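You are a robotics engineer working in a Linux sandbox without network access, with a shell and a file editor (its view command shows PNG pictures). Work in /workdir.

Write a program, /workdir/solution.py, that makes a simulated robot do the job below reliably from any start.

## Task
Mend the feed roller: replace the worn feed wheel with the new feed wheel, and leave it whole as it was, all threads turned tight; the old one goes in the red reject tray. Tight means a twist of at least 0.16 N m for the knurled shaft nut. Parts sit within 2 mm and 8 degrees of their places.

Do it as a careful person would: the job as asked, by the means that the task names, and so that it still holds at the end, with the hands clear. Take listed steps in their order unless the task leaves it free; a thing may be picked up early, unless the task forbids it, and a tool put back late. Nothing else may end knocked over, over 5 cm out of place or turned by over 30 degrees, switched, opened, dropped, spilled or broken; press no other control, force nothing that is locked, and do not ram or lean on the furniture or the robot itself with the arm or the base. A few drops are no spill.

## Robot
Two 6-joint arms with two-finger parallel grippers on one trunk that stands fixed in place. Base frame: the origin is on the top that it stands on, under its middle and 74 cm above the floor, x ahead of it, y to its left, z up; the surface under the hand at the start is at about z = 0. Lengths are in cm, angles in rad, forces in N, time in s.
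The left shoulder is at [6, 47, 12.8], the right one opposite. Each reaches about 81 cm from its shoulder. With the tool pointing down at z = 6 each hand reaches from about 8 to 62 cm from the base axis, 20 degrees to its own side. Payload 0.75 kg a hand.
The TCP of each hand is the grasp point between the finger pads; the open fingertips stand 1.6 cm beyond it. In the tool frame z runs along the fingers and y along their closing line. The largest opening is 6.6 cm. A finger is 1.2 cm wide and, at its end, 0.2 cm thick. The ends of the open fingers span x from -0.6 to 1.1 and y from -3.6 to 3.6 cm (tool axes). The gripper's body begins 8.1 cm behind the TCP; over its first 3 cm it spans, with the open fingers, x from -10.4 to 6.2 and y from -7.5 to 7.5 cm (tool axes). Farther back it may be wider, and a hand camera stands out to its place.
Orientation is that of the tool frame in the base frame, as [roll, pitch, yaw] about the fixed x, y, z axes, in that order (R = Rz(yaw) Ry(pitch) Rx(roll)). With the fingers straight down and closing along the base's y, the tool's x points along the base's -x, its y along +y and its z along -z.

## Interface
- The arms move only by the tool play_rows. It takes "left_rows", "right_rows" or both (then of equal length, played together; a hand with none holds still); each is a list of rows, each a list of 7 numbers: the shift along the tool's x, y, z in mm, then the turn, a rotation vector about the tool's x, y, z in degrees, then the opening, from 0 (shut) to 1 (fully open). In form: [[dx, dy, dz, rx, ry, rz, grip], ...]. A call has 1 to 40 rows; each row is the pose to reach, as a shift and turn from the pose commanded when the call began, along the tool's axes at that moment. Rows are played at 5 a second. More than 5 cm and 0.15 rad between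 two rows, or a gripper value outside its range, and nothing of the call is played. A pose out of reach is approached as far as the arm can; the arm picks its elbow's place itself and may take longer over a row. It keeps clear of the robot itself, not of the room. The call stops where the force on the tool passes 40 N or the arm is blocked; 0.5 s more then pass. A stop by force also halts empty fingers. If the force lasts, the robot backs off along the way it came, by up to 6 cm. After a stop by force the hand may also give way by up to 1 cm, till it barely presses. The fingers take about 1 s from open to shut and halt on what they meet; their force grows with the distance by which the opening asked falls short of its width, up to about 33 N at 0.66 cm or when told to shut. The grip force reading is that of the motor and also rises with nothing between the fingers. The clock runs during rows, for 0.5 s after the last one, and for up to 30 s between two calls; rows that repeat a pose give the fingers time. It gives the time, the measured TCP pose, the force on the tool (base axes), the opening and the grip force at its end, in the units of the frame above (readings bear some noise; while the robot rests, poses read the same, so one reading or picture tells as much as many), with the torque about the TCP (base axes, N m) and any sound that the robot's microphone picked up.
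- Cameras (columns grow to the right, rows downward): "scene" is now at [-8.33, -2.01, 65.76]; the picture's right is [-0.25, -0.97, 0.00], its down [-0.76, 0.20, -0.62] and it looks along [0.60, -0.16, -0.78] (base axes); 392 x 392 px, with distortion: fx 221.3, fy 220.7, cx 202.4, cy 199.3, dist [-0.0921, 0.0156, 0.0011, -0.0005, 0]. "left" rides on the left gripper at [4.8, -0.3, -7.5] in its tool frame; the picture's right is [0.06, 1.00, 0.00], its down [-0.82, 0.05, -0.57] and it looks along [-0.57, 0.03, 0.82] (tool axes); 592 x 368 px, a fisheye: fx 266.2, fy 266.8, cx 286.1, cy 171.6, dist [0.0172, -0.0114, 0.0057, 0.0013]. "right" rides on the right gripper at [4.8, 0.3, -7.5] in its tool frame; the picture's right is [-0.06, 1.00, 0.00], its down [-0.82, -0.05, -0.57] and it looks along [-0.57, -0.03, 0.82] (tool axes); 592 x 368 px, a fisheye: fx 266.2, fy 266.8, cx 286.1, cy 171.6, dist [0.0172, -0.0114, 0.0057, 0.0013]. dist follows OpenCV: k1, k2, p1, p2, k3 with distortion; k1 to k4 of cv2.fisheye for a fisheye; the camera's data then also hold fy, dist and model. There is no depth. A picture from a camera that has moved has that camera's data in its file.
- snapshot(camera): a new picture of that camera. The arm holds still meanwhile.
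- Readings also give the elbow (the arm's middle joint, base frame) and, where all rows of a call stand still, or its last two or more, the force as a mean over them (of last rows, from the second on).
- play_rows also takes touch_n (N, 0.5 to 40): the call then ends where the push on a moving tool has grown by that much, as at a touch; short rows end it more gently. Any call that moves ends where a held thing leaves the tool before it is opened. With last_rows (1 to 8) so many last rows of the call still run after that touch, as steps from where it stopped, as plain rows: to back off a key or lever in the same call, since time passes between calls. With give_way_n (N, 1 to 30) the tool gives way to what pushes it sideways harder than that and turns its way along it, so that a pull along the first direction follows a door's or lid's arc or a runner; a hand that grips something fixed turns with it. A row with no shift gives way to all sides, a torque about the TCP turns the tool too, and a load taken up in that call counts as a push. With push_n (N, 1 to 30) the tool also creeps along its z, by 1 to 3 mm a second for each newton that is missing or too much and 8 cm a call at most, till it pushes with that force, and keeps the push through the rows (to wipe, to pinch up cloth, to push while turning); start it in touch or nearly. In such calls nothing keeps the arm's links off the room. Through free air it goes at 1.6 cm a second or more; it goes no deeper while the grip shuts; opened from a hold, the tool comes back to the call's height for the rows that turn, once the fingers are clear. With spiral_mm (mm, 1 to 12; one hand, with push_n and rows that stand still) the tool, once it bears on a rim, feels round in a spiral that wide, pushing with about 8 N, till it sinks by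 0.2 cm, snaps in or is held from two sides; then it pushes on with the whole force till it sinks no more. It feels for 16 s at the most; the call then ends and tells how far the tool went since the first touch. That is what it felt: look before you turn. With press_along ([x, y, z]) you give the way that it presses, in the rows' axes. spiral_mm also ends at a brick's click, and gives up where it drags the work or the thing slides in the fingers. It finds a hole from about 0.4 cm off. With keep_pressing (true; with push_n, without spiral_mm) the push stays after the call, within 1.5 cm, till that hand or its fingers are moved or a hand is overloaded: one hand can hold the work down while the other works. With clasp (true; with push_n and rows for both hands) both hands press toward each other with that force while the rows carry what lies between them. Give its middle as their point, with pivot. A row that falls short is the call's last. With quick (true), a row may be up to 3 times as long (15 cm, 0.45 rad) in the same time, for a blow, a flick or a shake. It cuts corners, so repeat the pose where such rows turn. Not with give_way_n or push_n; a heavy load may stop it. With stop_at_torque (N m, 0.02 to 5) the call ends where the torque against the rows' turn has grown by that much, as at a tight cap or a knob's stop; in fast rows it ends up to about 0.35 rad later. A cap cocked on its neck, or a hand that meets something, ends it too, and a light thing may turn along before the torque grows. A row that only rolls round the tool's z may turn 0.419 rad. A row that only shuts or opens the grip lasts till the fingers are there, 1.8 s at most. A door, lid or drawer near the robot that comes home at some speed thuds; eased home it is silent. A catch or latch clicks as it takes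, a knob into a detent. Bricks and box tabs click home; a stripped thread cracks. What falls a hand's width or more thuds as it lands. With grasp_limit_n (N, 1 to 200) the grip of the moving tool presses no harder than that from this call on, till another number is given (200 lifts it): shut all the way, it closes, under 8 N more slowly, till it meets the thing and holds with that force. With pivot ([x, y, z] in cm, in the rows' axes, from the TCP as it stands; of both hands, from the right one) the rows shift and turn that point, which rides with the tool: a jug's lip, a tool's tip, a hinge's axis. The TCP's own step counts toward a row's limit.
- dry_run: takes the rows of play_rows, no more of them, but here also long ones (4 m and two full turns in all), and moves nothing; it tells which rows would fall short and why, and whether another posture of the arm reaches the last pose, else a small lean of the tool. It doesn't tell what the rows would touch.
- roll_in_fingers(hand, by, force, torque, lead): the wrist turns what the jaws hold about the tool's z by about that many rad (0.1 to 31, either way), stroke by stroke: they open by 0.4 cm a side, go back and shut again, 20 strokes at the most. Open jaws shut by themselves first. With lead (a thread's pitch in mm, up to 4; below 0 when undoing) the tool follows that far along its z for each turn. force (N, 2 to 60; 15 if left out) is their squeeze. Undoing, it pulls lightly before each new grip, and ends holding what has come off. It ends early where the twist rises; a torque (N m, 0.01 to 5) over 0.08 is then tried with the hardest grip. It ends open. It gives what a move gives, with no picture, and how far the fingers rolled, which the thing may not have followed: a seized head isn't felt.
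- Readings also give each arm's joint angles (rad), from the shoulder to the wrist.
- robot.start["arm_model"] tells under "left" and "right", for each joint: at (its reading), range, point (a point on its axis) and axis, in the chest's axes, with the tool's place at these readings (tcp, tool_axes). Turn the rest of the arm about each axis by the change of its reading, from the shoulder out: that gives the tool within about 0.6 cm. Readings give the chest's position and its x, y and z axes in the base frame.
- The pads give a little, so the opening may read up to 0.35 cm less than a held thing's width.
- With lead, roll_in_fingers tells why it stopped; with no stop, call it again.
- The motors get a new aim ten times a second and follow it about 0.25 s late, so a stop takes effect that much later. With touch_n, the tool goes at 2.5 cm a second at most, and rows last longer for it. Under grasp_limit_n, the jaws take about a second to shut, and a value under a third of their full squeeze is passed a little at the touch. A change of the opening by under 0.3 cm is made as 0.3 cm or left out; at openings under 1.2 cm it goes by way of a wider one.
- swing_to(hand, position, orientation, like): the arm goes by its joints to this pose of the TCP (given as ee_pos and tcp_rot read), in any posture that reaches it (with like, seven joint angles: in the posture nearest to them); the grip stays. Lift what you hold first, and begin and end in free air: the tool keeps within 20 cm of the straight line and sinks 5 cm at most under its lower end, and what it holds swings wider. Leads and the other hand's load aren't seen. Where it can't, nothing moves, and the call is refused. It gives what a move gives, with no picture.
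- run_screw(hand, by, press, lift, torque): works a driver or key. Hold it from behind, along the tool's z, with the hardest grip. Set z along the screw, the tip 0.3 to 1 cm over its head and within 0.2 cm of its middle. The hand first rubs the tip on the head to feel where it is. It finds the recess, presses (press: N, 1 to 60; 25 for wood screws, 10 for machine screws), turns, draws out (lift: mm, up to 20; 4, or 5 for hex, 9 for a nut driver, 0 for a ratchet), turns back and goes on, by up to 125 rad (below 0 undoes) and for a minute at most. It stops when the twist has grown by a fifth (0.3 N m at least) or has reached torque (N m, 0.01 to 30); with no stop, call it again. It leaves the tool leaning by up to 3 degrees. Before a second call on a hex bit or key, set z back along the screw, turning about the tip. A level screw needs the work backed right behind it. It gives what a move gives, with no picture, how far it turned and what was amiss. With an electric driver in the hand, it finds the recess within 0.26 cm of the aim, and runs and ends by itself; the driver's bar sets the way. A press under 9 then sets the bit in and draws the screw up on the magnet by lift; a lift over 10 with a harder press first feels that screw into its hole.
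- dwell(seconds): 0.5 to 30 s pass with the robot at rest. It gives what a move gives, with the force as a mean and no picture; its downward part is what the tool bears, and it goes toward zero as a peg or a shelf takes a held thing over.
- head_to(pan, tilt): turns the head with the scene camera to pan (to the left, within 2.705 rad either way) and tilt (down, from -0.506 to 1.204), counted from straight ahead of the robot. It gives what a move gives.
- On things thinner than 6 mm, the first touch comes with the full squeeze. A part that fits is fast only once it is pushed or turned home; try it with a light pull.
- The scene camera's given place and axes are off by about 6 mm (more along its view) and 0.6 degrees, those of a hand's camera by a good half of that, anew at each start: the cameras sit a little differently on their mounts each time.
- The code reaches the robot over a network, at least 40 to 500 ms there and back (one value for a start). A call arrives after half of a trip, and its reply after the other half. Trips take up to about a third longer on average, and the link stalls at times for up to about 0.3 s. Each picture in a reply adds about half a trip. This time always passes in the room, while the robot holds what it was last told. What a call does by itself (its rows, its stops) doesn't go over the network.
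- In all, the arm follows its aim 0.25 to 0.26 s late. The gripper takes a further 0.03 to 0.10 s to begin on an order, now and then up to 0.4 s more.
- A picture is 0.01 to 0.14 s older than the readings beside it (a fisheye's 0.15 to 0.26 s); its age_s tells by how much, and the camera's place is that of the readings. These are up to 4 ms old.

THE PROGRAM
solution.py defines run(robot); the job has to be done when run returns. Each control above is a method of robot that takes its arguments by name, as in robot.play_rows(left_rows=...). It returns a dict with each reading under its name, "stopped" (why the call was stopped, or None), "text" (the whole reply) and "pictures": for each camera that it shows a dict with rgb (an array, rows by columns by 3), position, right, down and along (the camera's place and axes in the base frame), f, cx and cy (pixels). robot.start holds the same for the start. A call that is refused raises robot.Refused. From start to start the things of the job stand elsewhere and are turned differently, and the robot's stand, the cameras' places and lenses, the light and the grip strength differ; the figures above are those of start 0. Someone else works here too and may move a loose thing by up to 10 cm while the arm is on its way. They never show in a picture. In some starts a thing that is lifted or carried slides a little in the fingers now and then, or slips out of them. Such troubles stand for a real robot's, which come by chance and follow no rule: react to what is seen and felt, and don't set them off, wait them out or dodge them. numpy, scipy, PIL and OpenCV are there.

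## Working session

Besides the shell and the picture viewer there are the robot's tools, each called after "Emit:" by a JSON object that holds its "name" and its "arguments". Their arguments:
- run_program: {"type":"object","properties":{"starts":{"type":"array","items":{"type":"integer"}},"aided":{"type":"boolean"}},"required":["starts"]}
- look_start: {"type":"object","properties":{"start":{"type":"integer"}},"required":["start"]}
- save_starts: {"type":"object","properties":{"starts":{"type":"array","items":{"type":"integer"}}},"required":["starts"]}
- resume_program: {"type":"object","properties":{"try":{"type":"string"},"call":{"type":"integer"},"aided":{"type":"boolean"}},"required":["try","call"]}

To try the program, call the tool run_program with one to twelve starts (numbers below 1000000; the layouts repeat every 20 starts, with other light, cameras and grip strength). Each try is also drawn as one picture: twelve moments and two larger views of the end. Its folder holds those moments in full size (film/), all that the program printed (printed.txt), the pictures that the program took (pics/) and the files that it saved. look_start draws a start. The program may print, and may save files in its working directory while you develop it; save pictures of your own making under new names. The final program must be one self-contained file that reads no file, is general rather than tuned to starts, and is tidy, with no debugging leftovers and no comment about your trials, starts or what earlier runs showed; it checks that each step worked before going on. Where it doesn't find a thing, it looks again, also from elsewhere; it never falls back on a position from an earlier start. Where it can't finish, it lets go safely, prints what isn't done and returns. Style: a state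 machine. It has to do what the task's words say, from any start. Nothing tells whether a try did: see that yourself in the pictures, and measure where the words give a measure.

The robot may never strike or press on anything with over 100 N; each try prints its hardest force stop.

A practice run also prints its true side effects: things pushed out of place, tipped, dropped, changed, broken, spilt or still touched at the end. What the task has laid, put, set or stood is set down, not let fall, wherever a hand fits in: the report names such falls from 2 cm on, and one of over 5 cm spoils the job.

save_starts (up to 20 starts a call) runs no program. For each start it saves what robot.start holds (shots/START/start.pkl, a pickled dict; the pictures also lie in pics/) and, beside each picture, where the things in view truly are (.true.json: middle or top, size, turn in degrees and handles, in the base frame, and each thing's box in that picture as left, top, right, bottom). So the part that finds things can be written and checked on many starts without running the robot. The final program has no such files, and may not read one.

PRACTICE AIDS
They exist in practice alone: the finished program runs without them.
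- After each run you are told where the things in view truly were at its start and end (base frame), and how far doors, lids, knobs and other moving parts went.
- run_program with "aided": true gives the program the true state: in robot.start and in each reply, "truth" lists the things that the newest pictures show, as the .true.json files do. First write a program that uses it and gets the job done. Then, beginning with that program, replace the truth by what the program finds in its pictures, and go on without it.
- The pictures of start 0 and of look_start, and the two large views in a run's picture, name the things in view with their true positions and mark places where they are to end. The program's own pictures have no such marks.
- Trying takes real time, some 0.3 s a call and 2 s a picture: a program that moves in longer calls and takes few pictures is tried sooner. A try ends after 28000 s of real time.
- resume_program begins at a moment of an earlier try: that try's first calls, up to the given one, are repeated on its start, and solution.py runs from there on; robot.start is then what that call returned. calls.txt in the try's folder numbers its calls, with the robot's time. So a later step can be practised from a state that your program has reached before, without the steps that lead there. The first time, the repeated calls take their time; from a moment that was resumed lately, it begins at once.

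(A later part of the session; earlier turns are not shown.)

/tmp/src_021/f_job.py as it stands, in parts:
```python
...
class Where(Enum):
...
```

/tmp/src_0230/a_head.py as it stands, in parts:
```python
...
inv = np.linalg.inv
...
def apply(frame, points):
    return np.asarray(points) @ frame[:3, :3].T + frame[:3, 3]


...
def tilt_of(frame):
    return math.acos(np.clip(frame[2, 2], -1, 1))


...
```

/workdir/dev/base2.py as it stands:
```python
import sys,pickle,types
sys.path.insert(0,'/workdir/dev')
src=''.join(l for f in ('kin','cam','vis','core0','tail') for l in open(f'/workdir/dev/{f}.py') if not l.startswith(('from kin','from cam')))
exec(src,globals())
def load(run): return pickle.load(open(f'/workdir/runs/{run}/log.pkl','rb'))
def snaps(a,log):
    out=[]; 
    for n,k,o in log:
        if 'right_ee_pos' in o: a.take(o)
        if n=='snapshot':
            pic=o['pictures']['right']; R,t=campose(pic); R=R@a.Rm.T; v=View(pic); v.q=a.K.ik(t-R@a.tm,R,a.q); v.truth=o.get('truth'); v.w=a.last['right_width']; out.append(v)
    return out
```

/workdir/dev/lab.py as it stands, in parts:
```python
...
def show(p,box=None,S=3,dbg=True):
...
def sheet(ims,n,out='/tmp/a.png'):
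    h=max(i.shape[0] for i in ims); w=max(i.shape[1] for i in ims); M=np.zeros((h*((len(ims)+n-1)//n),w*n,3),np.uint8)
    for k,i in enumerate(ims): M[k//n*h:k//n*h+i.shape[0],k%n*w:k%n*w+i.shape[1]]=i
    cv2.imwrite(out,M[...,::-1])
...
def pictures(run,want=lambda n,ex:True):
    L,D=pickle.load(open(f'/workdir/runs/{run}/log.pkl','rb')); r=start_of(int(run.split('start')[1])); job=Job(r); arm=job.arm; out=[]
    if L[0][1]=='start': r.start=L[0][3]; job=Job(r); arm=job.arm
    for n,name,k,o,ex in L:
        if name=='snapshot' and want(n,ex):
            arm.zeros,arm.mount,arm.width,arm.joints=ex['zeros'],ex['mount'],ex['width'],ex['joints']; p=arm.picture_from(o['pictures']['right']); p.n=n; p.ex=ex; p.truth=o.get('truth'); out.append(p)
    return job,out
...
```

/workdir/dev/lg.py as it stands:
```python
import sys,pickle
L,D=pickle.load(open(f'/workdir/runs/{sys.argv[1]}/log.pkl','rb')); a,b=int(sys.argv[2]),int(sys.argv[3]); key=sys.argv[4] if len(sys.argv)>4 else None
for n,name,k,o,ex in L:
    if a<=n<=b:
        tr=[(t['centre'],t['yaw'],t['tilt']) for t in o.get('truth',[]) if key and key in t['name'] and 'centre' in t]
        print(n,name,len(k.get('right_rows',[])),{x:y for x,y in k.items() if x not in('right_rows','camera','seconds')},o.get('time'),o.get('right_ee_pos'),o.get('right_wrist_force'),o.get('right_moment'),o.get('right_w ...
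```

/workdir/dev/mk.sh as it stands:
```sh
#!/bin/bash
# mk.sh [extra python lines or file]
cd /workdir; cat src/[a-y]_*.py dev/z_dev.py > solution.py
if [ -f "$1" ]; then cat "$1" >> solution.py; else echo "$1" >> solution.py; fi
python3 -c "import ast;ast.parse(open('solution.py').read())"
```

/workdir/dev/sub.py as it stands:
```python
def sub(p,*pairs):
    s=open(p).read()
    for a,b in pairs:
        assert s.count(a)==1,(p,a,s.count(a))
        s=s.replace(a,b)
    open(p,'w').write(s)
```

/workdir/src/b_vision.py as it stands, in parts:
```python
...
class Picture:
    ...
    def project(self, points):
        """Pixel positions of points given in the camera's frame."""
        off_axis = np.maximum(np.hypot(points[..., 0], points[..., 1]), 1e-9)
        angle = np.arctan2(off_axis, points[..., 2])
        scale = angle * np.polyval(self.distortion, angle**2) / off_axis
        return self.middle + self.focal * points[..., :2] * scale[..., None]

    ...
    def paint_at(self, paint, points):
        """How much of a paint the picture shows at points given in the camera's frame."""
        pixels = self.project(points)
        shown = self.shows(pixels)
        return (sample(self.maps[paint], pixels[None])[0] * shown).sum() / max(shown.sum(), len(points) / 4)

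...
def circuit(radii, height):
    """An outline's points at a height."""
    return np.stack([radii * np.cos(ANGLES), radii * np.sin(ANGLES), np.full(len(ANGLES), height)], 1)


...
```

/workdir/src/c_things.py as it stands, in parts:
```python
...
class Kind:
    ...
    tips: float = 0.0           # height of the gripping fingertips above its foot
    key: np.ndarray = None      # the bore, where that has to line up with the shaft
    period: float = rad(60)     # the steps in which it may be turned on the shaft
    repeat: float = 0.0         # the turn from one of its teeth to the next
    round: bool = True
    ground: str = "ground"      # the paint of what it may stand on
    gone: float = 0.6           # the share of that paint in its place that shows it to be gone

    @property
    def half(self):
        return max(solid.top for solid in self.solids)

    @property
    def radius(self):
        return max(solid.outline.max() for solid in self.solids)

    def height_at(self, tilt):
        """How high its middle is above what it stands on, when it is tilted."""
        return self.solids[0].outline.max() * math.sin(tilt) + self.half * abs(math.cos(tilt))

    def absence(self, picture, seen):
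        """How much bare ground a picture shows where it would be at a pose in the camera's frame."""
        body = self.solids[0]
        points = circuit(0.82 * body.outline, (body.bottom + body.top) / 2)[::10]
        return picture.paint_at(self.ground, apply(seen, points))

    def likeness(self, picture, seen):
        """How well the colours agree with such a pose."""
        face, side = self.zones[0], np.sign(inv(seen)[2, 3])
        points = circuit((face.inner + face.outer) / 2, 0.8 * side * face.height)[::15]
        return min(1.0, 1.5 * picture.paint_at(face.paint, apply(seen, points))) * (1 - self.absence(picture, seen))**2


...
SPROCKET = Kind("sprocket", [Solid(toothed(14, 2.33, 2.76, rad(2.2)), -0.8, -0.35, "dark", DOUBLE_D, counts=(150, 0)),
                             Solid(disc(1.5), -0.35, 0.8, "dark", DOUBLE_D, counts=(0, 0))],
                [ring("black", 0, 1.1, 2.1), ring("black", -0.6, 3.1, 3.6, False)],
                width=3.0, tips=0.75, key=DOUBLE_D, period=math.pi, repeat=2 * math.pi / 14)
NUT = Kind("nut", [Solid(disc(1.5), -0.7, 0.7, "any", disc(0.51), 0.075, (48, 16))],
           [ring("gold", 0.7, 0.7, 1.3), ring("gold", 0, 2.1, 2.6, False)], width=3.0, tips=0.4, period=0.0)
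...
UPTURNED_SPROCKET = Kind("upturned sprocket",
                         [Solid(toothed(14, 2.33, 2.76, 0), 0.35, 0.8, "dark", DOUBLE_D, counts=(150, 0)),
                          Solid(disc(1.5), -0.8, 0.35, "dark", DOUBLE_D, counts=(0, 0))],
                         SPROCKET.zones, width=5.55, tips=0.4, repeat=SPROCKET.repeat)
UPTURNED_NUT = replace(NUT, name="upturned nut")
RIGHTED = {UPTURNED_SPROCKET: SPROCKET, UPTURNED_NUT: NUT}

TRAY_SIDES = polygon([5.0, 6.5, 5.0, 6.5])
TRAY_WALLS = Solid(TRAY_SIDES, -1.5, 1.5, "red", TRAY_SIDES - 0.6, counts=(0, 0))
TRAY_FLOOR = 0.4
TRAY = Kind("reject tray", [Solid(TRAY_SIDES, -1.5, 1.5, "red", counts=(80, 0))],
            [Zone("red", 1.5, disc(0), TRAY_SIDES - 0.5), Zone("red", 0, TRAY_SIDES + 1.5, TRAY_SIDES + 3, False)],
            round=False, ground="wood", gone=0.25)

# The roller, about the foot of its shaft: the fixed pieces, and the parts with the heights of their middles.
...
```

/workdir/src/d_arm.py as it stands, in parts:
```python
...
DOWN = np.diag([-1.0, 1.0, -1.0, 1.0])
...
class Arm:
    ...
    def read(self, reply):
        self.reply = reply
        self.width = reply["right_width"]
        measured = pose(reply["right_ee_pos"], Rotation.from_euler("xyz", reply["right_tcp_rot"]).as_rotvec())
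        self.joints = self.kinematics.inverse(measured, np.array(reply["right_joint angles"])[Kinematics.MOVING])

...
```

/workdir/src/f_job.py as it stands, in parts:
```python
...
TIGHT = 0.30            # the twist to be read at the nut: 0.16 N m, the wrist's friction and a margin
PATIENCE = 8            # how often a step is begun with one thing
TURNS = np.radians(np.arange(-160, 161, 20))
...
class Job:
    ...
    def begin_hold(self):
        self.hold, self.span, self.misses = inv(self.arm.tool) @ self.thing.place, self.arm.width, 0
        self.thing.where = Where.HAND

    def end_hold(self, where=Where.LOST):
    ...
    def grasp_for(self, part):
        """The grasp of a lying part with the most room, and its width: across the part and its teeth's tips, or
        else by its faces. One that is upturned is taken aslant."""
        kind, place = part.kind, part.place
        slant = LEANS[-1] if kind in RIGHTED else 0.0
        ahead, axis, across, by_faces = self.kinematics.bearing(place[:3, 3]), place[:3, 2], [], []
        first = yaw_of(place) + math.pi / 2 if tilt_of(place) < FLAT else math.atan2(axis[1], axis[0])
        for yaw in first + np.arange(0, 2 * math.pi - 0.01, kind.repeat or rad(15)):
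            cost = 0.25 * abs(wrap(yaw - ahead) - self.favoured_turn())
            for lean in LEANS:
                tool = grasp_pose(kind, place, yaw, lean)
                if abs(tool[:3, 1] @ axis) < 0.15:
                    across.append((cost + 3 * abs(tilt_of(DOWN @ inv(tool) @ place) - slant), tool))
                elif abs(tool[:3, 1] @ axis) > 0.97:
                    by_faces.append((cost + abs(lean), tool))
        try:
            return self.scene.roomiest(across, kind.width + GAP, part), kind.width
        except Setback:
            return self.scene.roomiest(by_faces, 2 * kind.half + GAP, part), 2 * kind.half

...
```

Emit:
{"name": "resume_program", "arguments": {"try": "038_start46", "call": 195, "aided": true}}

```text
start 46: the program ran to its end; ended at 598 s after 128 calls; force stops 0; side effects: none; picture: runs/040_start46/film.png
truly, at the start (base frame, cm): feed wheel middle [39.6, -14.5, 5.6], turned -90.0 degrees; wheel spacer middle [39.6, -14.5, 7.6], turned -90.0 degrees; feed wheel middle [34.6, -3.1, 1.2], turned 138.0 degrees; wheel spacer middle [39.6, -14.5, 11.6], turned -90.0 degrees; feed wheel middle [39.6, -14.5, 13.6], turned -90.0 degrees; chain sprocket middle [39.6, -14.5, 16.8], turned -90.0 degrees; knurled shaft nut middle [39.6, -14.5, 18.3], turned -90.0 degrees; worn feed wheel middle [39.6, -14.5, 9.6], turned -90.0 degrees; red reject tray top [42.2, -29.9, 0.4], turned -166.0 degrees; rail thumb nut middle [28.6, 41.5, 2.7], turned -90.0 degrees; terminal rail middle [34.1, 39.0, 3.1], turned -90.0 degrees; rail thumb nut middle [28.6, 36.5, 2.7], turned -90.0 degrees; housing end plate middle [40.6, 39.0, 3.4], turned -90.0 degrees; housing parts board middle [35.1, 39.0, 1.3], turned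 -90.0 degrees; cable grommet middle [23.9, 34.0, 2.7], turned -90.0 degrees; housing end plate middle [46.1, 39.0, 3.4], turned -90.0 degrees
truly, at the end (base frame, cm): feed wheel middle [39.6, -14.5, 5.6], turned -90.0 degrees; wheel spacer middle [39.6, -14.5, 7.6], turned -90.0 degrees; feed wheel middle [34.6, -3.1, 1.2], turned 138.0 degrees; wheel spacer middle [17.7, -28.9, 1.4], turned 149.0 degrees; feed wheel middle [24.3, -4.1, 1.2], turned -27.0 degrees; ball bearing middle [22.3, -20.2, 0.6], turned -53.0 degrees; chain sprocket middle [28.2, -26.1, 0.8], turned -51.0 degrees; knurled shaft nut middle [26.1, -12.1, 0.7], turned -26.0 degrees; worn feed wheel middle [39.6, -14.5, 9.6], turned -90.0 degrees; red reject tray top [42.2, -29.9, 0.4], turned -166.0 degrees; rail thumb nut middle [28.6, 41.5, 2.7], turned -90.0 degrees; terminal rail middle [34.1, 39.0, 3.1], turned -90.0 degrees; rail thumb nut middle [28.6, 36.5, 2.7], turned -90.0 degrees; housing end plate middle [40.6, 39.0, 3.4], turned -90.0 degrees; cable grommet middle [23.9, 34.0, 2.7], turned -90.0 degrees; housing parts board middle [35.1, 39.0, 1.3], turned -90.0 degrees
truly, parts that move: housing front flange turns from 0 (shut) to 110 (open) degrees: -0 at the start, -0 to -0 on the way, -0 at the end; housing rear flange turns from 0 (shut) to 110 (open) degrees: -0 at the start, -0 to -0 on the way, -0 at the end
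Not done: the feed wheel is not home on the shaft; the spacer is not home on the shaft; the feed wheel is not home on the shaft; the bearing is not home on the shaft; the sprocket is not home on the shaft; the nut is not home on the shaft; the worn wheel is not in the reject tray. Last setback: the spacer was not found.
calls 323 t=597.6 real=209
  227:FETCH:the spacer does not lie as it did
  235:FETCH:the spacer does not lie as it did
  243:FETCH:the spacer does not lie as it did
  250:FETCH:the spacer does not lie as it did
  322:SEARCH:the spacer was not found
```

```bash
cd /workdir && d=$(ls -d runs/040*); head -44 $d/dev.txt | grep -v "sight\|absence" | cut -c1-190
```

```text
195 == SEARCH the spacer t=349.0 real=0
195   plan [36.24 -3.62 11.  ] turn 66 lean 0 cost 1.53 room 2.00
198   fits ['spacer 0.22/10/0.18/L0.22', 'spacer 0.06/2/0.04/L0.37'] NONE
198   fits ['spacer 1.00/28/0.82/L0.59', 'spacer 0.96/27/0.82/L0.60'] [-6.23 15.89  1.48] yaw 89.9 tilt 90.0 err [-0.03 -0.01  0.08] yawerr -29.1 ttilt 90
198 == FETCH the spacer t=355.6 real=6
198   plan [33.1   1.34  2.25] turn 29 lean 21 cost 0.55 room 0.42
209   shut F [0.0, 1.2, 0.7] Mz -0.01 w 1.52 
210 == PARK the spacer t=374.1 real=20
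210   plan [ 29.82 -18.01   2.11] turn -20 lean 21 cost 8.36 room 2.00
214   hold False [ 0.07 -0.08  0.63] crooked 89.8 part [-9.28 -3.65  8.05] yaw 30.0 tilt 89.6 F [0.2, 1.1, 1.0] Mz -0.05 w 1.52  err [ 0.12 -0.05  0.05] yawerr 29.0 ttilt 90
216   end_hold part [-9.14 -3.58  1.44] yaw 30.6 tilt 89.5 F [-3.4, -3.3, 16.4] Mz 0.01 w 1.52  err [ 0.16 -0.08  0.04] yawerr 29.6 ttilt 90
220   fits ['spacer 0.14/8/0.14/L0.19'] NONE
220 == SEARCH the spacer t=392.1 real=39
220   plan [ 24.26 -17.02  11.  ] turn -69 lean 0 cost 1.53 room 2.00
223   fits ['spacer 0.22/13/0.22/L0.80', 'spacer 0.17/10/0.17/L0.76'] NONE
223   fits ['spacer 0.87/46/0.87/L0.97', 'spacer 0.87/46/0.87/L0.97'] [-9.25 -3.5   1.46] yaw 28.2 tilt 89.7 err [ 0.05 -0.    0.06] yawerr 27.2 ttilt 90
223 == FETCH the spacer t=398.1 real=44
223   plan [ 30.22 -18.27   2.13] turn 68 lean 42 cost 3.10 room -0.19
227   fits ['spacer 0.83/39/0.71/L0.24'] NONE
227 !! SETBACK the spacer does not lie as it did
227 == SEARCH the spacer t=408.5 real=52
227   plan [ 35.97 -16.89  19.  ] turn 145 lean 0 cost 2.12 room 2.00
231   fits ['spacer 0.25/12/0.25/L0.33', 'spacer 0.21/10/0.21/L0.32'] NONE
231   fits ['spacer 0.90/47/0.90/L0.77', 'spacer 0.86/44/0.86/L0.77'] [-9.26 -3.5   1.49] yaw 31.0 tilt 90.1 err [0.04 0.   0.09] yawerr 30.0 ttilt 90
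231 == FETCH the spacer t=416.1 real=58
231   plan [ 30.22 -18.26   2.16] turn 71 lean 42 cost 2.82 room -0.21
235   fits ['spacer 0.81/39/0.67/L0.26'] NONE
235 !! SETBACK the spacer does not lie as it did
235 == SEARCH the spacer t=423.9 real=64
235   plan [ 24.14 -16.96  11.  ] turn -69 lean 0 cost 1.90 room 2.00
239   fits ['spacer 0.24/14/0.24/L0.78', 'spacer 0.24/14/0.24/L0.79'] NONE
239   fits ['spacer 0.87/46/0.87/L0.97', 'spacer 0.87/46/0.87/L0.97'] [-9.25 -3.47  1.45] yaw 29.0 tilt 89.6 err [0.05 0.03 0.05] yawerr 28.0 ttilt 90
239 == FETCH the spacer t=434.0 real=72
239   plan [ 30.22 -18.23   2.11] turn 69 lean 42 cost 3.40 room -0.19
243   fits ['spacer 0.83/44/0.77/L0.27'] NONE
243 !! SETBACK the spacer does not lie as it did
243 == SEARCH the spacer t=444.6 real=80
243   plan [ 26.23 -22.56  11.  ] turn 0 lean 0 cost 1.48 room 2.00
246   fits ['spacer 0.21/12/0.21/L0.32', 'spacer 0.19/11/0.19/L0.34'] NONE
246   fits ['spacer 0.95/21/0.95/L0.75', 'spacer 0.91/21/0.91/L0.75'] [-9.21 -3.51  1.49] yaw 31.0 tilt 90.0 err [ 0.09 -0.01  0.09] yawerr -30.0 ttilt 90
```

```bash
cd /workdir && awk '$1>=246' runs/040_start46/dev.txt | grep -v "absence" | cut -c1-150 | head -24; python dev/lg.py 040_start46 246 256 "wheel spacer" | cut -c1-260 | grep -v dwell; cat > /tmp/v1.py <<'E'
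exec(open('/workdir/dev/lab.py').read())
ims=[]
job,P=pictures('040_start46',lambda m,ex:m in(227,250))
for p in P:
    for im in (show(p,S=1,dbg=False),np.uint8(255*np.dstack([p.maps['black'],p.maps['wood'],p.maps['blue']]))):
        ims.append(cv2.resize(im[60:260,170:430],None,fx=1.5,fy=1.5))
sheet(ims,4)
E
python /tmp/v1.py
```

```text
246   fits ['spacer 0.21/12/0.21/L0.32', 'spacer 0.19/11/0.19/L0.34'] NONE
246   fits ['spacer 0.95/21/0.95/L0.75', 'spacer 0.91/21/0.91/L0.75'] [-9.21 -3.51  1.49] yaw 31.0 tilt 90.0 err [ 0.09 -0.01  0.09] yawerr -30.0 ttil
246 == FETCH the spacer t=451.8 real=86
246   plan [ 30.27 -18.27   2.17] turn 71 lean 42 cost 2.82 room -0.22
250   fits ['spacer 0.83/40/0.71/L0.19'] NONE
250 !! SETBACK the spacer does not lie as it did
250 == SEARCH the spacer t=460.4 real=92
250   plan [ 26.27 -22.59  11.  ] turn 0 lean 0 cost 1.85 room 2.00
254   fits ['spacer 0.19/11/0.19/L0.31', 'spacer 0.14/8/0.14/L0.34'] NONE
254   fits ['spacer 0.84/21/0.84/L0.71', 'spacer 0.84/21/0.84/L0.72'] [-9.2  -3.53  1.49] yaw 29.4 tilt 90.0 err [ 0.1  -0.03  0.09] yawerr 28.4 ttilt
254 == FETCH the spacer t=468.7 real=99
254   plan [ 29.93 -17.67   2.2 ] turn 69 lean 14 cost 5.45 room -0.11
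258   fits ['spacer 0.84/27/0.84/L0.81'] [-9.21 -3.46  1.28] yaw 30.8 tilt 88.2 err [ 0.09  0.04 -0.12] yawerr 29.8 ttilt 90
260   shut F [-1.6, -3.1, 4.3] Mz 0.04 w 2.68 
261 == PARK the spacer t=483.0 real=110
261   plan [ 18.32 -27.56   2.1 ] turn 0 lean 42 cost 6.09 room 2.00
265   hold True [0.17 0.01 0.5 ] crooked 102.5 part [-21.2  -13.23   8.12] yaw -31.8 tilt 60.6 F [-0.4, -1.8, 1.7] Mz 0.0 w 2.68  err [ 0.1  -0.03  0.
267   end_hold part [-21.22 -13.43   1.63] yaw -31.8 tilt 60.6 F [0.9, 2.4, 10.6] Mz 0.02 w 2.68  err [0.08 0.07 0.03] yawerr 18.2 ttilt 62
271   fits ['spacer 0.32/14/0.32/L0.21'] NONE
271 == SEARCH the spacer t=501.8 real=131
271   plan [ 12.53 -25.6   11.  ] turn -95 lean 0 cost 1.53 room 2.00
275   fits ['spacer 0.16/9/0.16/L0.13'] NONE
275   fits ['spacer 0.69/11/0.69/L0.31'] NONE
275   fits [] NONE
246 snapshot 0 {} None None None None None None  {'taken': ''} [([39.6, -14.5, 7.6], -90.0, 0), ([30.3, -18.0, 1.4], -149.0, 90)]
247 play_rows 26 {} 458.2 [30.48, -18.4, 8.41] [0.5, 0.4, 2.0] [-0.03, 0.06, 0.1] 4.71 0.1   [([39.6, -14.5, 7.6], -90.0, 0), ([30.3, -18.0, 1.4], -149.0, 90)]
250 snapshot 0 {} None None None None None None  {'taken': ''} [([39.6, -14.5, 7.6], -90.0, 0), ([30.3, -18.0, 1.4], -149.0, 90)]
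251 play_rows 26 {} 466.6 [26.43, -22.45, 10.79] [0.6, 0.2, 1.2] [-0.14, 0.08, -0.02] 6.6 0.0   [([39.6, -14.5, 7.6], -90.0, 0), ([30.3, -18.0, 1.4], -149.0, 90)]
254 snapshot 0 {} None None None None None None  {'taken': ''} [([39.6, -14.5, 7.6], -90.0, 0), ([30.3, -18.0, 1.4], -149.0, 90)]
255 play_rows 24 {} 474.9 [29.88, -17.34, 8.57] [-0.2, -0.2, 2.1] [-0.09, 0.06, -0.02] 4.71 0.1   [([39.6, -14.5, 7.6], -90.0, 0), ([30.3, -18.0, 1.4], -149.0, 90)]
```

View /tmp/a.png

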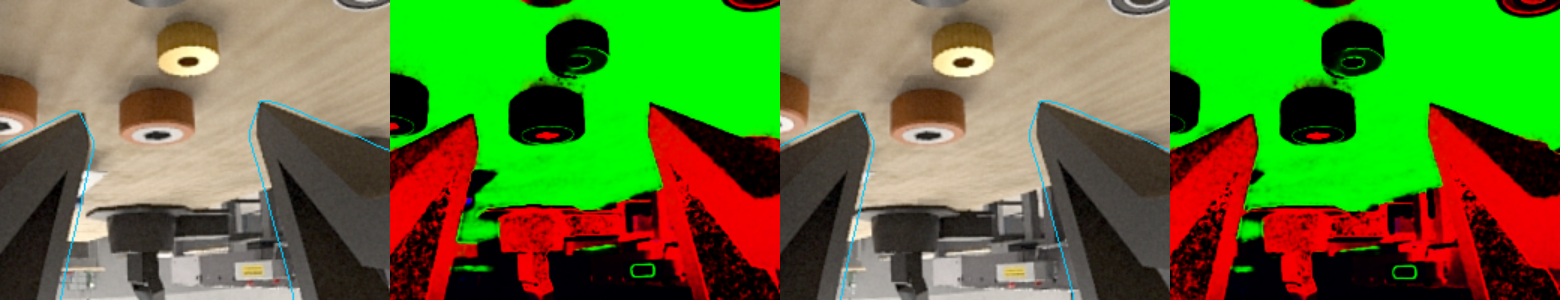

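```bash
cd /workdir && cat > /tmp/v1.py <<'E'
exec(open('/workdir/dev/lab.py').read())
ims=[]
job,P=pictures('040_start46',lambda m,ex:m in(227,275,279))
for p in P:
    pl=[t[2] for t in p.ex['things'] if t[0]=='spacer' and t[1]=='LOST'][0]; x,y=np.int32(p.project(apply(inv(p.camera),pl[:3,3]))); y=max(y,50); print(p.n,x,y)
    for im in (show(p,S=1,dbg=False),np.uint8(255*np.dstack([p.maps['black'],p.maps['wood'],p.maps['blue']]))):
        ims.append(cv2.resize(im[y-50:y+50,x-60:x+60],None,fx=2.5,fy=2.5))
sheet(ims,6)
E
python /tmp/v1.py;  awk '$1>=271' runs/040_start46/dev.txt | grep -v "absence\|\[\] NONE" | cut -c1-110 | head -24
```

```text
227 276 50
275 291 162
271   fits ['spacer 0.32/14/0.32/L0.21'] NONE
271 == SEARCH the spacer t=501.8 real=131
271   plan [ 12.53 -25.6   11.  ] turn -95 lean 0 cost 1.53 room 2.00
275   fits ['spacer 0.16/9/0.16/L0.13'] NONE
275   fits ['spacer 0.69/11/0.69/L0.31'] NONE
275   plan [ 12.53 -25.6   23.5 ] turn -95 lean 0 cost 2.53 room 2.00
278   plan [ 12.25 -26.86  11.  ] turn -96 lean 0 cost 1.53 room 2.00
281   fits ['spacer 0.14/8/0.14/L0.15'] NONE
291   plan [ 17.59 -11.1   23.5 ] turn 82 lean 0 cost 4.16 room 2.00
294   fits ['spacer 0.00/0/0.00/L0.42'] NONE
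298   plan [ 48.53 -42.4   23.5 ] turn 0 lean 0 cost 2.85 room 2.00
302   fits ['spacer 0.00/0/0.00/L0.00'] NONE
314   plan [17.97  7.74 11.  ] turn -65 lean 0 cost 1.73 room 2.00
319   fits ['spacer 0.02/1/0.02/L0.02'] NONE
319   plan [ 42.72 -11.51  23.5 ] turn -22 lean 0 cost 3.64 room 2.00
322 !! SETBACK the spacer was not found
322 == SEARCH the spacer t=594.4 real=206
322 == GIVE_UP the spacer t=594.4 real=206
322 == WITHDRAW the spacer t=594.4 real=206
```

View /tmp/a.png

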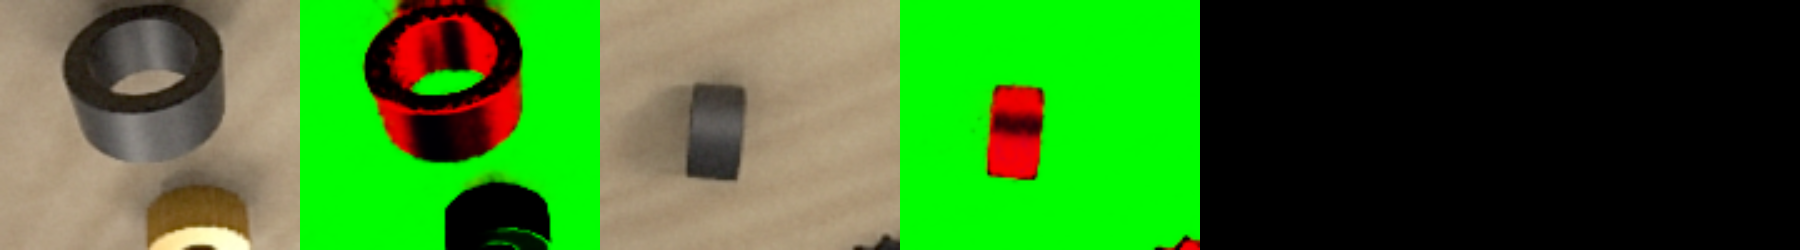

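```bash
cd /workdir && cat > /tmp/e1.py <<'E'
exec(open('/workdir/dev/sub.py').read())
sub('/workdir/src/c_things.py',
('''    def absence(self, picture, seen):
        """How much bare ground a picture shows where it would be at a pose in the camera's frame."""
        body = self.solids[0]
        points = circuit(0.82 * body.outline, (body.bottom + body.top) / 2)[::10]
        return picture.paint_at(self.ground, apply(seen, points))
''','''    @property
    def core(self):
        """A ring of points within its body."""
        body = self.solids[0]
        return circuit(0.82 * body.outline, (body.bottom + body.top) / 2)[::10]

    def absence(self, picture, seen):
        """How much bare ground a picture shows where it would be at a pose in the camera's frame."""
        return picture.paint_at(self.ground, apply(seen, self.core))
'''),
('''        face, side = self.zones[0], np.sign(inv(seen)[2, 3])
        points = circuit((face.inner + face.outer) / 2, 0.8 * side * face.height)[::15]
        return min(1.0, 1.5 * picture.paint_at(face.paint, apply(seen, points))) * (1 - self.absence(picture, seen))**2
''','''        zone, side = self.zones[0], np.sign(inv(seen)[2, 3])
        face = circuit((zone.inner + zone.outer) / 2, side * zone.height)[::15]
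        paint = max(picture.paint_at(zone.paint, apply(seen, points)) for points in (face, self.core))
        return min(1.0, 1.5 * paint) * (1 - self.absence(picture, seen))**2
'''),
('''RIGHTED = {UPTURNED_SPROCKET: SPROCKET, UPTURNED_NUT: NUT}
''','''RIGHTED = {UPTURNED_SPROCKET: SPROCKET, UPTURNED_NUT: NUT}


def best_way_up(kind, hold):
    """A part's pose in the tool's frame; where its faces are alike, the one nearer the hand counts as its top."""
    alike = kind not in (*RIGHTED, *RIGHTED.values())
    return hold @ DOWN if alike and hold[2, 2] > 0 else hold

'''))
sub('/workdir/src/f_job.py',
('''PATIENCE = 8 ''','''PATIENCE = 12'''),
('''        self.hold, self.span, self.misses = inv(self.arm.tool) @ self.thing.place, self.arm.width, 0
        self.thing.where = Where.HAND
''','''        self.hold = best_way_up(self.thing.kind, inv(self.arm.tool) @ self.thing.place)
        self.thing.where, self.span, self.misses = Where.HAND, self.arm.width, 0
'''),
('''                    across.append((cost + 3 * abs(tilt_of(DOWN @ inv(tool) @ place) - slant), tool))
''','''                    crooked = tilt_of(DOWN @ best_way_up(kind, inv(tool) @ place))
                    across.append((cost + 3 * abs(crooked - slant), tool))
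'''))
E
python /tmp/e1.py; grep -n "PATIENCE =" src/f_job.py; python dev/fp.py 037_start{24,26,27,28,29,30} 038_start{41,42,43,45,46,48} | grep -c ok;  python dev/fp.py 037_start{24,26,27,28,29,30} 038_start{41,42,43,45,46,48} | grep FALSE; dev/mk.sh "RESUME=('040_start46',227)"; ls runs/040_start46 | grep ck_ | tr '\n' ' '
```

```text
8:PATIENCE = 12           # how often a step is begun with one thing
0
ck_195.pkl ck_198.pkl ck_210.pkl ck_220.pkl ck_223.pkl ck_227.pkl ck_231.pkl ck_235.pkl ck_239.pkl ck_243.pkl ck_246.pkl ck_250.pkl ck_254.pkl ck_261.pkl ck_271.pkl ck_322.pkl multiprocessing.pool.RemoteTraceback: 
"""
Traceback (most recent call last):
  File "/workdir/dev/fp.py", line 19, in one
    out.append(f"\n  {p.n} {'ok' if d<2.5 else 'FALSE'} {th.place[:3,3].round(1)} tilt {math.degrees(tilt_of(th.place)):.0f} camz {p.camera[2,3]:.0f} {f.support:.2f}/{f.count}/{f.share:.2f}/L{f.kind.likeness(last[1],f.pose):.2f}")
                                                                                                                                                       ^^^^^^^^^
AttributeError: 'NoneType' object has no attribute 'support'
"""

The above exception was the direct cause of the following exception:

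Traceback (most recent call last):
  File "/workdir/dev/fp.py", line 23, in <module>
    for r in Pool(2).map(one,sys.argv[1:],1): print(r)
             ~~~~~~~~~~~^^^^^^^^^^^^^^^^^^^^
AttributeError: 'NoneType' object has no attribute 'support'
multiprocessing.pool.RemoteTraceback: 
"""
Traceback (most recent call last):
  File "/workdir/dev/fp.py", line 19, in one
    out.append(f"\n  {p.n} {'ok' if d<2.5 else 'FALSE'} {th.place[:3,3].round(1)} tilt {math.degrees(tilt_of(th.place)):.0f} camz {p.camera[2,3]:.0f} {f.support:.2f}/{f.count}/{f.share:.2f}/L{f.kind.likeness(last[1],f.pose):.2f}")
                                                                                                                                                       ^^^^^^^^^
AttributeError: 'NoneType' object has no attribute 'support'
"""

The above exception was the direct cause of the following exception:

Traceback (most recent call last):
  File "/workdir/dev/fp.py", line 23, in <module>
    for r in Pool(2).map(one,sys.argv[1:],1): print(r)
             ~~~~~~~~~~~^^^^^^^^^^^^^^^^^^^^
AttributeError: 'NoneType' object has no attribute 'support'
```

```bash
cd /workdir && ls && cat dev/fp.py && wc -l src/*.py && cat dev/mk.sh
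```

```text
dev
pics
runs
shots
solution.py
src
start0
exec(open('/workdir/dev/lab.py').read())
import re
from multiprocessing import Pool
def one(run):
    out=[]; txt=open(f'/workdir/runs/{run}/dev.txt').read(); n0=int(re.findall(r'(\d+) #### DROP',txt)[-1])
    cks=sorted(int(re.findall(r'ck_(\d+)',f)[0]) for f in glob.glob(f'/workdir/runs/{run}/ck_*.pkl')); job=checkpoint(run,min(c for c in cks if c>n0))
    _,P=pictures(run,lambda n,ex:n>n0 and ex['state']=='SEARCH' and ex['part']==job.thing.kind.name)
    seen=[]; th=job.thing; place0=th.place; g=globals(); inner=g['best_of']; last=[]
    def bo(p,f): o=inner(p,f); last[:]=[o,p]; return o
    g['best_of']=bo
    for p in P:
        if any(apart(p.tool,o)<3 and abs(p.tool[2,3]-o[2,3])<2 for o in seen): continue
        seen.append(p.tool); done=[]
        for l in job.scene.leads(p,th):
            if apart(l,p.camera)>20 or any(apart(l,o)<3 for o in done): continue
            done.append(l); th.place=place0
            if job.scene.recognise(p,th,l):
                d=min([norm(np.array(t['centre'][:2])-th.place[:2,3]) for t in p.truth if th.kind.name in t['name'] and 'centre' in t]+[99]); f=last[0]
                out.append(f"\n  {p.n} {'ok' if d<2.5 else 'FALSE'} {th.place[:3,3].round(1)} tilt {math.degrees(tilt_of(th.place)):.0f} camz {p.camera[2,3]:.0f} {f.support:.2f}/{f.count}/{f.share:.2f}/L{f.kind.likeness(last[1],f.pose):.2f}")
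            th.where=Where.LOST
    g['best_of']=inner
    return f'{run} {th} '+''.join(out)
for r in Pool(2).map(one,sys.argv[1:],1): print(r)
   76 src/a_head.py
  248 src/b_vision.py
  307 src/c_things.py
  355 src/d_arm.py
  251 src/e_scene.py
  573 src/f_job.py
 1810 total
#!/bin/bash
# mk.sh [extra python lines or file]
cd /workdir; cat src/[a-y]_*.py dev/z_dev.py > solution.py
if [ -f "$1" ]; then cat "$1" >> solution.py; else echo "$1" >> solution.py; fi
python3 -c "import ast;ast.parse(open('solution.py').read())"
```

```bash
cd /workdir && cat src/a_head.py src/b_vision.py
```

```text
"""Mends the feed roller: takes the stack off its shaft down to the worn wheel, lays that wheel in
the reject tray, and builds the stack up again with the new wheel. Lengths are in cm, angles in rad.
"""
import contextlib
import copy
import math
from collections import Counter
from dataclasses import dataclass, replace
from enum import Enum, auto

import cv2
import numpy as np
from scipy import ndimage
from scipy.optimize import least_squares
from scipy.spatial.transform import Rotation

# ---------------------------------------------------------------- poses, as 4 x 4 matrices

UP = np.array([0.0, 0.0, 1.0])
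inv = np.linalg.inv
norm = np.linalg.norm
rad = math.radians


def unit(v):
    return v / np.maximum(norm(v, axis=-1, keepdims=True), 1e-12)


def wrap(angle, period=2 * math.pi):
    return (angle + period / 2) % period - period / 2


def pose(shift=(0, 0, 0), turn=(0, 0, 0)):
    """The pose with this origin and rotation vector."""
    result = np.eye(4)
    result[:3, :3] = cv2.Rodrigues(np.array(turn, float))[0]
    result[:3, 3] = shift
    return result


def upright(x, y, z, yaw=0.0):
    return pose((x, y, z), (0, 0, yaw))


def shifted(frame, by):
    return pose(by) @ frame


def moved(frame, step):
    """The frame after a shift and a turn (six numbers) along its own axes."""
    return frame @ pose(step[:3], step[3:])


def step_between(first, second):
    """The step by which moved() takes the first frame to the second."""
    change = inv(first) @ second
    return np.r_[change[:3, 3], Rotation.from_matrix(change[:3, :3]).as_rotvec()]


def apply(frame, points):
    return np.asarray(points) @ frame[:3, :3].T + frame[:3, 3]


def yaw_of(frame):
    return math.atan2(frame[1, 0] - frame[0, 1], frame[0, 0] + frame[1, 1])


def tilt_of(frame):
    return math.acos(np.clip(frame[2, 2], -1, 1))


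def apart(first, second):
    """The distance between two poses as seen from above."""
    return norm(first[:2, 3] - second[:2, 3])


# ---------------------------------------------------------------- pictures


def soft(value, width):
    return 0.5 + 0.5 * np.tanh(value / (2 * width))


def sample(image, pixels):
    """The image's values at a 2-d array of pixel positions."""
    return cv2.remap(image, pixels.astype(np.float32), None, cv2.INTER_LINEAR, borderMode=cv2.BORDER_REPLICATE)


class Picture:
    """A picture of the hand's fisheye camera, with colours taken relative to the bench top's."""

    def __init__(self, shot, bench=None):
        self.focal = np.array([shot["f"], shot["fy"]])
        self.middle = np.array([shot["cx"], shot["cy"]])
        self.distortion = np.r_[shot["dist"][::-1], 1.0]
        self.rgb = shot["rgb"].astype(np.float32)
        self.hidden = np.zeros(self.rgb.shape[:2], np.float32)
        log = np.log(cv2.GaussianBlur(self.rgb, (0, 0), 0.7) + 4)
        colour = np.dstack([log[..., 0] - log[..., 1], log[..., 1] - log[..., 2], log.mean(-1)])
        alike = (abs(colour - (WOOD if bench is None else bench)) < (0.13, 0.13, 0.6)).all(-1)
        self.bench = np.median(colour[alike], 0) if alike.sum() > 2000 else WOOD
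        red, yellow, light = np.moveaxis(colour - self.bench, -1, 0)
        brown = soft(-light - 0.42, 0.06) * soft(red - yellow - 0.085, 0.015) * soft(0.13 - abs(red - 0.12), 0.02)
        wood = soft(0.11 - abs(red), 0.015) * soft(0.13 - abs(yellow - 0.02), 0.015) * soft(light + 0.9, 0.1)
        blue = soft(-red - yellow - 0.58, 0.06) * soft(light + 1.9, 0.1)
        self.maps = {name: np.float32(image) for name, image in {
            "blue": blue,
            "orange": soft(red - 0.28, 0.04) * soft(yellow - 0.2, 0.06),
            "red": soft(red - 0.45, 0.06) * soft(0.2 - yellow, 0.06),
            "gold": soft(0.28 - red, 0.04) * soft(yellow - 0.22, 0.05),
            "black": soft(-light - 0.75, 0.1) * soft(0.06 - red, 0.03) * soft(-yellow, 0.04) * (1 - blue),
            "grey": soft(light + 0.85, 0.1) * soft(0.05 - red, 0.03) * soft(-yellow - 0.12, 0.03),
            "brown": brown,
            "wood": wood * (1 - brown),
            "dark": -light,
            "any": np.dstack([3 * red, 3 * yellow, 2 * light]),
        }.items()}
        self.maps["ground"] = np.minimum(1, sum(self.maps[paint] for paint in ("wood", "blue", "red")))

    def project(self, points):
        """Pixel positions of points given in the camera's frame."""
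        off_axis = np.maximum(np.hypot(points[..., 0], points[..., 1]), 1e-9)
        angle = np.arctan2(off_axis, points[..., 2])
        scale = angle * np.polyval(self.distortion, angle**2) / off_axis
        return self.middle + self.focal * points[..., :2] * scale[..., None]

    def shows(self, pixels):
        """Which pixels lie within the picture and its image circle, and not behind a finger."""
        inside = ((pixels > 4) & (pixels < np.array(self.hidden.shape[::-1]) - 5)).all(-1)
        inside &= norm(pixels - self.middle, axis=-1) < IMAGE_CIRCLE
        return inside & (sample(self.hidden, pixels.reshape(len(pixels), -1, 2)).reshape(inside.shape) < 0.5)

    def paint_at(self, paint, points):
        """How much of a paint the picture shows at points given in the camera's frame."""
        pixels = self.project(points)
        shown = self.shows(pixels)
        return (sample(self.maps[paint], pixels[None])[0] * shown).sum() / max(shown.sum(), len(points) / 4)

    def hiding(self, things):
        """A copy that leaves out what some solids cover; they are given with their poses."""
        mask = np.zeros(self.hidden.shape, np.uint8)
        for place, solids in things:
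            for solid in solids:
                points = apply(inv(self.camera) @ place, solid.rims(1.08))
                pixels = self.project(points[points[:, 2] > 0])
                if len(pixels):
                    cv2.fillConvexPoly(mask, cv2.convexHull(np.int32(pixels)), 1)
        other = copy.copy(self)
        other.hidden = np.maximum(self.hidden, cv2.dilate(mask, np.ones((5, 5))))
        return other

    def on_ray(self, point, height):
        """The point at a height that the picture shows in the same place as another."""
        eye = self.camera[:3, 3]
        return eye + (point - eye) * (height - eye[2]) / (point[2] - eye[2])

    def edge_strength(self, paint, pixels, normals, offsets):
        """How much the paint falls off along each normal, at offsets half a pixel apart."""
        along = np.arange(offsets[0] - 2.5, offsets[-1] + 2.6, 0.5)
        profile = sample(self.maps[paint], pixels[:, None] + along[:, None] * normals[:, None])
        mean = ndimage.uniform_filter1d(profile, 5, axis=1)
        fall = mean[:, 2:-8] - mean[:, 8:-2]
        return norm(fall, axis=-1) if fall.ndim == 3 else fall

    def find_edges(self, paints, pixels, normals, reach):
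        """The distance to the paint's edge along each normal, and whether there is one."""
        offsets = np.arange(-reach, reach + 0.1, 0.5)
        strength = np.zeros((len(pixels), len(offsets)))
        for paint in set(paints):
            rows = paints == paint
            strength[rows] = self.edge_strength(paint, pixels[rows], normals[rows], offsets)
        best = (np.tanh(strength) * np.exp(-0.35 * (offsets / reach) ** 2)).argmax(1)
        distance = offsets[best]
        for _ in range(2):
            across = distance[:, None] + np.arange(-3, 3.1, 0.5)
            colours = sample(self.rgb, pixels[:, None] + across[..., None] * normals[:, None])
            inner, change = colours[:, :3].mean(1), colours[:, -3:].mean(1) - colours[:, :3].mean(1)
            share = ((colours - inner[:, None]) * change[:, None]).sum(-1) / ((change**2).sum(-1) + 1e-6)[:, None]
            distance = distance + np.clip(0.5 * (0.5 - share[:, 2:-2]).sum(1), -1.5, 1.5)
        return distance, strength[np.arange(len(best)), best] > 0.35


WOOD = np.array([0.11, 0.27, 4.9])
IMAGE_CIRCLE = 280

# ---------------------------------------------------------------- shapes, and fitting them to pictures

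ANGLES = np.arange(720) * math.pi / 360


def disc(radius):
    return np.full(len(ANGLES), float(radius))


def polygon(distances, first=0.0):
    """The radius in each direction of a polygon whose sides face evenly spaced directions."""
    facing = first + np.arange(len(distances)) * 2 * math.pi / len(distances)
    return (np.array(distances) / np.maximum(np.cos(ANGLES[:, None] - facing), 1e-6)).min(1)


def encloses(place, radii, points):
    """Which points lie within an outline that stands at a place, as seen from above."""
    offset = points[..., :2] - place[:2, 3]
    direction = wrap(np.arctan2(offset[..., 1], offset[..., 0]) - yaw_of(place))
    return norm(offset, axis=-1) < radii[np.rint(direction * 360 / math.pi).astype(int)]


def circuit(radii, height):
    """An outline's points at a height."""
    return np.stack([radii * np.cos(ANGLES), radii * np.sin(ANGLES), np.full(len(ANGLES), height)], 1)


def trace(radii, count):
    """Evenly spaced points and their tangents along an outline, leaving out its corners."""
    line = circuit(radii, 0.0)
    ahead, behind = np.roll(line, -2, 0) - line, line - np.roll(line, 2, 0)
    length = np.cumsum(norm(ahead, axis=1))
    chosen = np.searchsorted(length, (np.arange(count) + 0.5) * length[-1] / max(count, 1))
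    chosen = chosen[(unit(ahead) * unit(behind)).sum(1)[chosen] > 0.9]
    return line[chosen], unit(ahead + behind)[chosen]


class Solid:
    """An upright piece of one paint, with an outline and perhaps a bore."""

    def __init__(self, outline, bottom, top, paint, bore=None, rounding=0.0, counts=(48, 32)):
        self.outline, self.bottom, self.top, self.paint = outline, bottom, top, paint
        self.bore = disc(0) if bore is None else bore
        points, tangents, inward, radius = [], [], [], []
        for radii, count, curve in ((outline, counts[0], rounding), (self.bore, counts[1] * (bore is not None), 0)):
            line, along = trace(radii, count)
            for height, side in ((top, UP), (bottom, -UP)):
                points.append(line + height * UP)
                tangents.append(along)
                inward.append(-curve * (np.cross(along, UP) + side))
                radius.append(np.full(len(line), curve))
        self.points, self.tangents, self.inward, self.radius = map(np.concatenate, (points, tangents, inward, radius))

    def raised(self, height):
        other = copy.copy(self)
        other.bottom, other.top, other.points = self.bottom + height, self.top + height, self.points + height * UP
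        return other

    def rims(self, scale):
        return np.vstack([circuit(scale * self.outline, height)[::10] for height in (self.bottom, self.top)])

    def hit(self, eye, rays):
        """How far each ray goes from the eye till it meets the piece."""
        heights = np.linspace(self.top, self.bottom, 12)
        distance = (heights - eye[2]) / np.where(abs(rays[:, 2:]) < 1e-6, 1e-6, rays[:, 2:])
        x, y = eye[0] + distance * rays[:, :1], eye[1] + distance * rays[:, 1:2]
        direction = np.rint(np.arctan2(y, x) * 360 / math.pi).astype(int)
        radius = np.hypot(x, y)
        inside = (radius < self.outline[direction]) & (radius >= self.bore[direction]) & (distance > 0)
        return np.where(inside, distance, np.inf).min(1)


def visible_edges(solids, eye, others=()):
    """The rim points where the eye sees one paint end: places, outward normals and paints.
    The other solids only hide and border."""
    owner = np.concatenate([np.full(len(s.points), i) for i, s in enumerate(solids)])
    points, tangents, inward, radius = (np.concatenate([getattr(s, name) for s in solids])
                                        for name in ("points", "tangents", "inward", "radius"))
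    solids = [*solids, *others]
    paints = np.array([s.paint for s in solids] + [""])
    distance = norm(points - eye, axis=1)
    normals = unit(np.cross(tangents, points - eye))

    def met(offset):
        rays = unit(points - eye + offset * distance[:, None] * normals)
        hits = np.array([s.hit(eye, rays) for s in solids])
        return np.where(np.isfinite(hits.min(0)), hits.argmin(0), -1), hits.min(0)
    (left, left_depth), (right, right_depth) = met(0.006), met(-0.006)
    keep = ((left == owner) | (right == owner)) & (paints[left] != paints[right])
    keep &= np.minimum(left_depth, right_depth) > distance - 0.5
    normals *= np.where(left == owner, -1, 1)[:, None]
    keep &= met(0.001)[0] != owner
    return (points + inward + radius[:, None] * normals)[keep], normals[keep], paints[owner[keep]]


@dataclass
class Fit:
    """A thing's pose in the camera's frame, and how well the edges pin it down."""
    pose: np.ndarray
    information: np.ndarray
    count: int = 0          # edge points found
    support: float = 0.0    # their share of those in view
    share: float = 0.0      # their share of all
    kind: object = None     # the sort of thing, where it is a loose one


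def fit_edges(picture, edges, guess, spread, reaches=(10, 6, 4, 2, 2), start=None):
    """Moves a model from a guessed pose till its edges lie on the picture's. `edges` gives them for
    a place of the eye; `spread` says how far the guess may be off along the model's six axes."""
    current = guess if start is None else start
    prior = np.diag(1 / np.array(spread) ** 2)
    for reach in reaches:
        points, normals, paints = edges(inv(current)[:3, 3])
        total = len(points)
        if total > 0:
            shown = picture.shows(picture.project(apply(current, points)))
            points, normals, paints = points[shown], normals[shown], paints[shown]
        if len(points) < 12:
            return Fit(current, np.zeros((6, 6)))
        pixels = picture.project(apply(current, points))
        slopes = np.stack([1e4 * (picture.project(apply(current, points + 1e-4 * axis)) - pixels)
                           for axis in np.eye(3)], -1)
        along = unit(np.einsum("nij,nj->ni", slopes, np.cross(normals, points - inv(current)[:3, 3])))
        across = np.stack([along[:, 1], -along[:, 0]], 1)
        across *= np.sign(np.einsum("ni,nij,nj->n", across, slopes, normals))[:, None]
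        distance, found = picture.find_edges(paints, pixels, across, reach)
        gradient = np.einsum("ni,nij->nj", across, slopes)
        jacobian = np.c_[gradient, np.cross(points, gradient)]
        step = np.zeros(6)
        for scale in reach / np.array([2, 4, 6, 8]) + 0.25:
            weight = found / (1 + ((distance - jacobian @ step) / scale) ** 2) ** 2 / (0.5 + reach / 4) ** 2
            information = jacobian.T @ (jacobian * weight[:, None])
            step = np.linalg.solve(information + prior,
                                   jacobian.T @ (weight * distance) - prior @ step_between(guess, current))
        current = moved(current, step)
    close = found & (abs(distance - jacobian @ step) < np.maximum(0.7, 0.04 * norm(gradient, axis=1)))
    return Fit(current, information, int(close.sum()), close.mean(), close.sum() / total)
```

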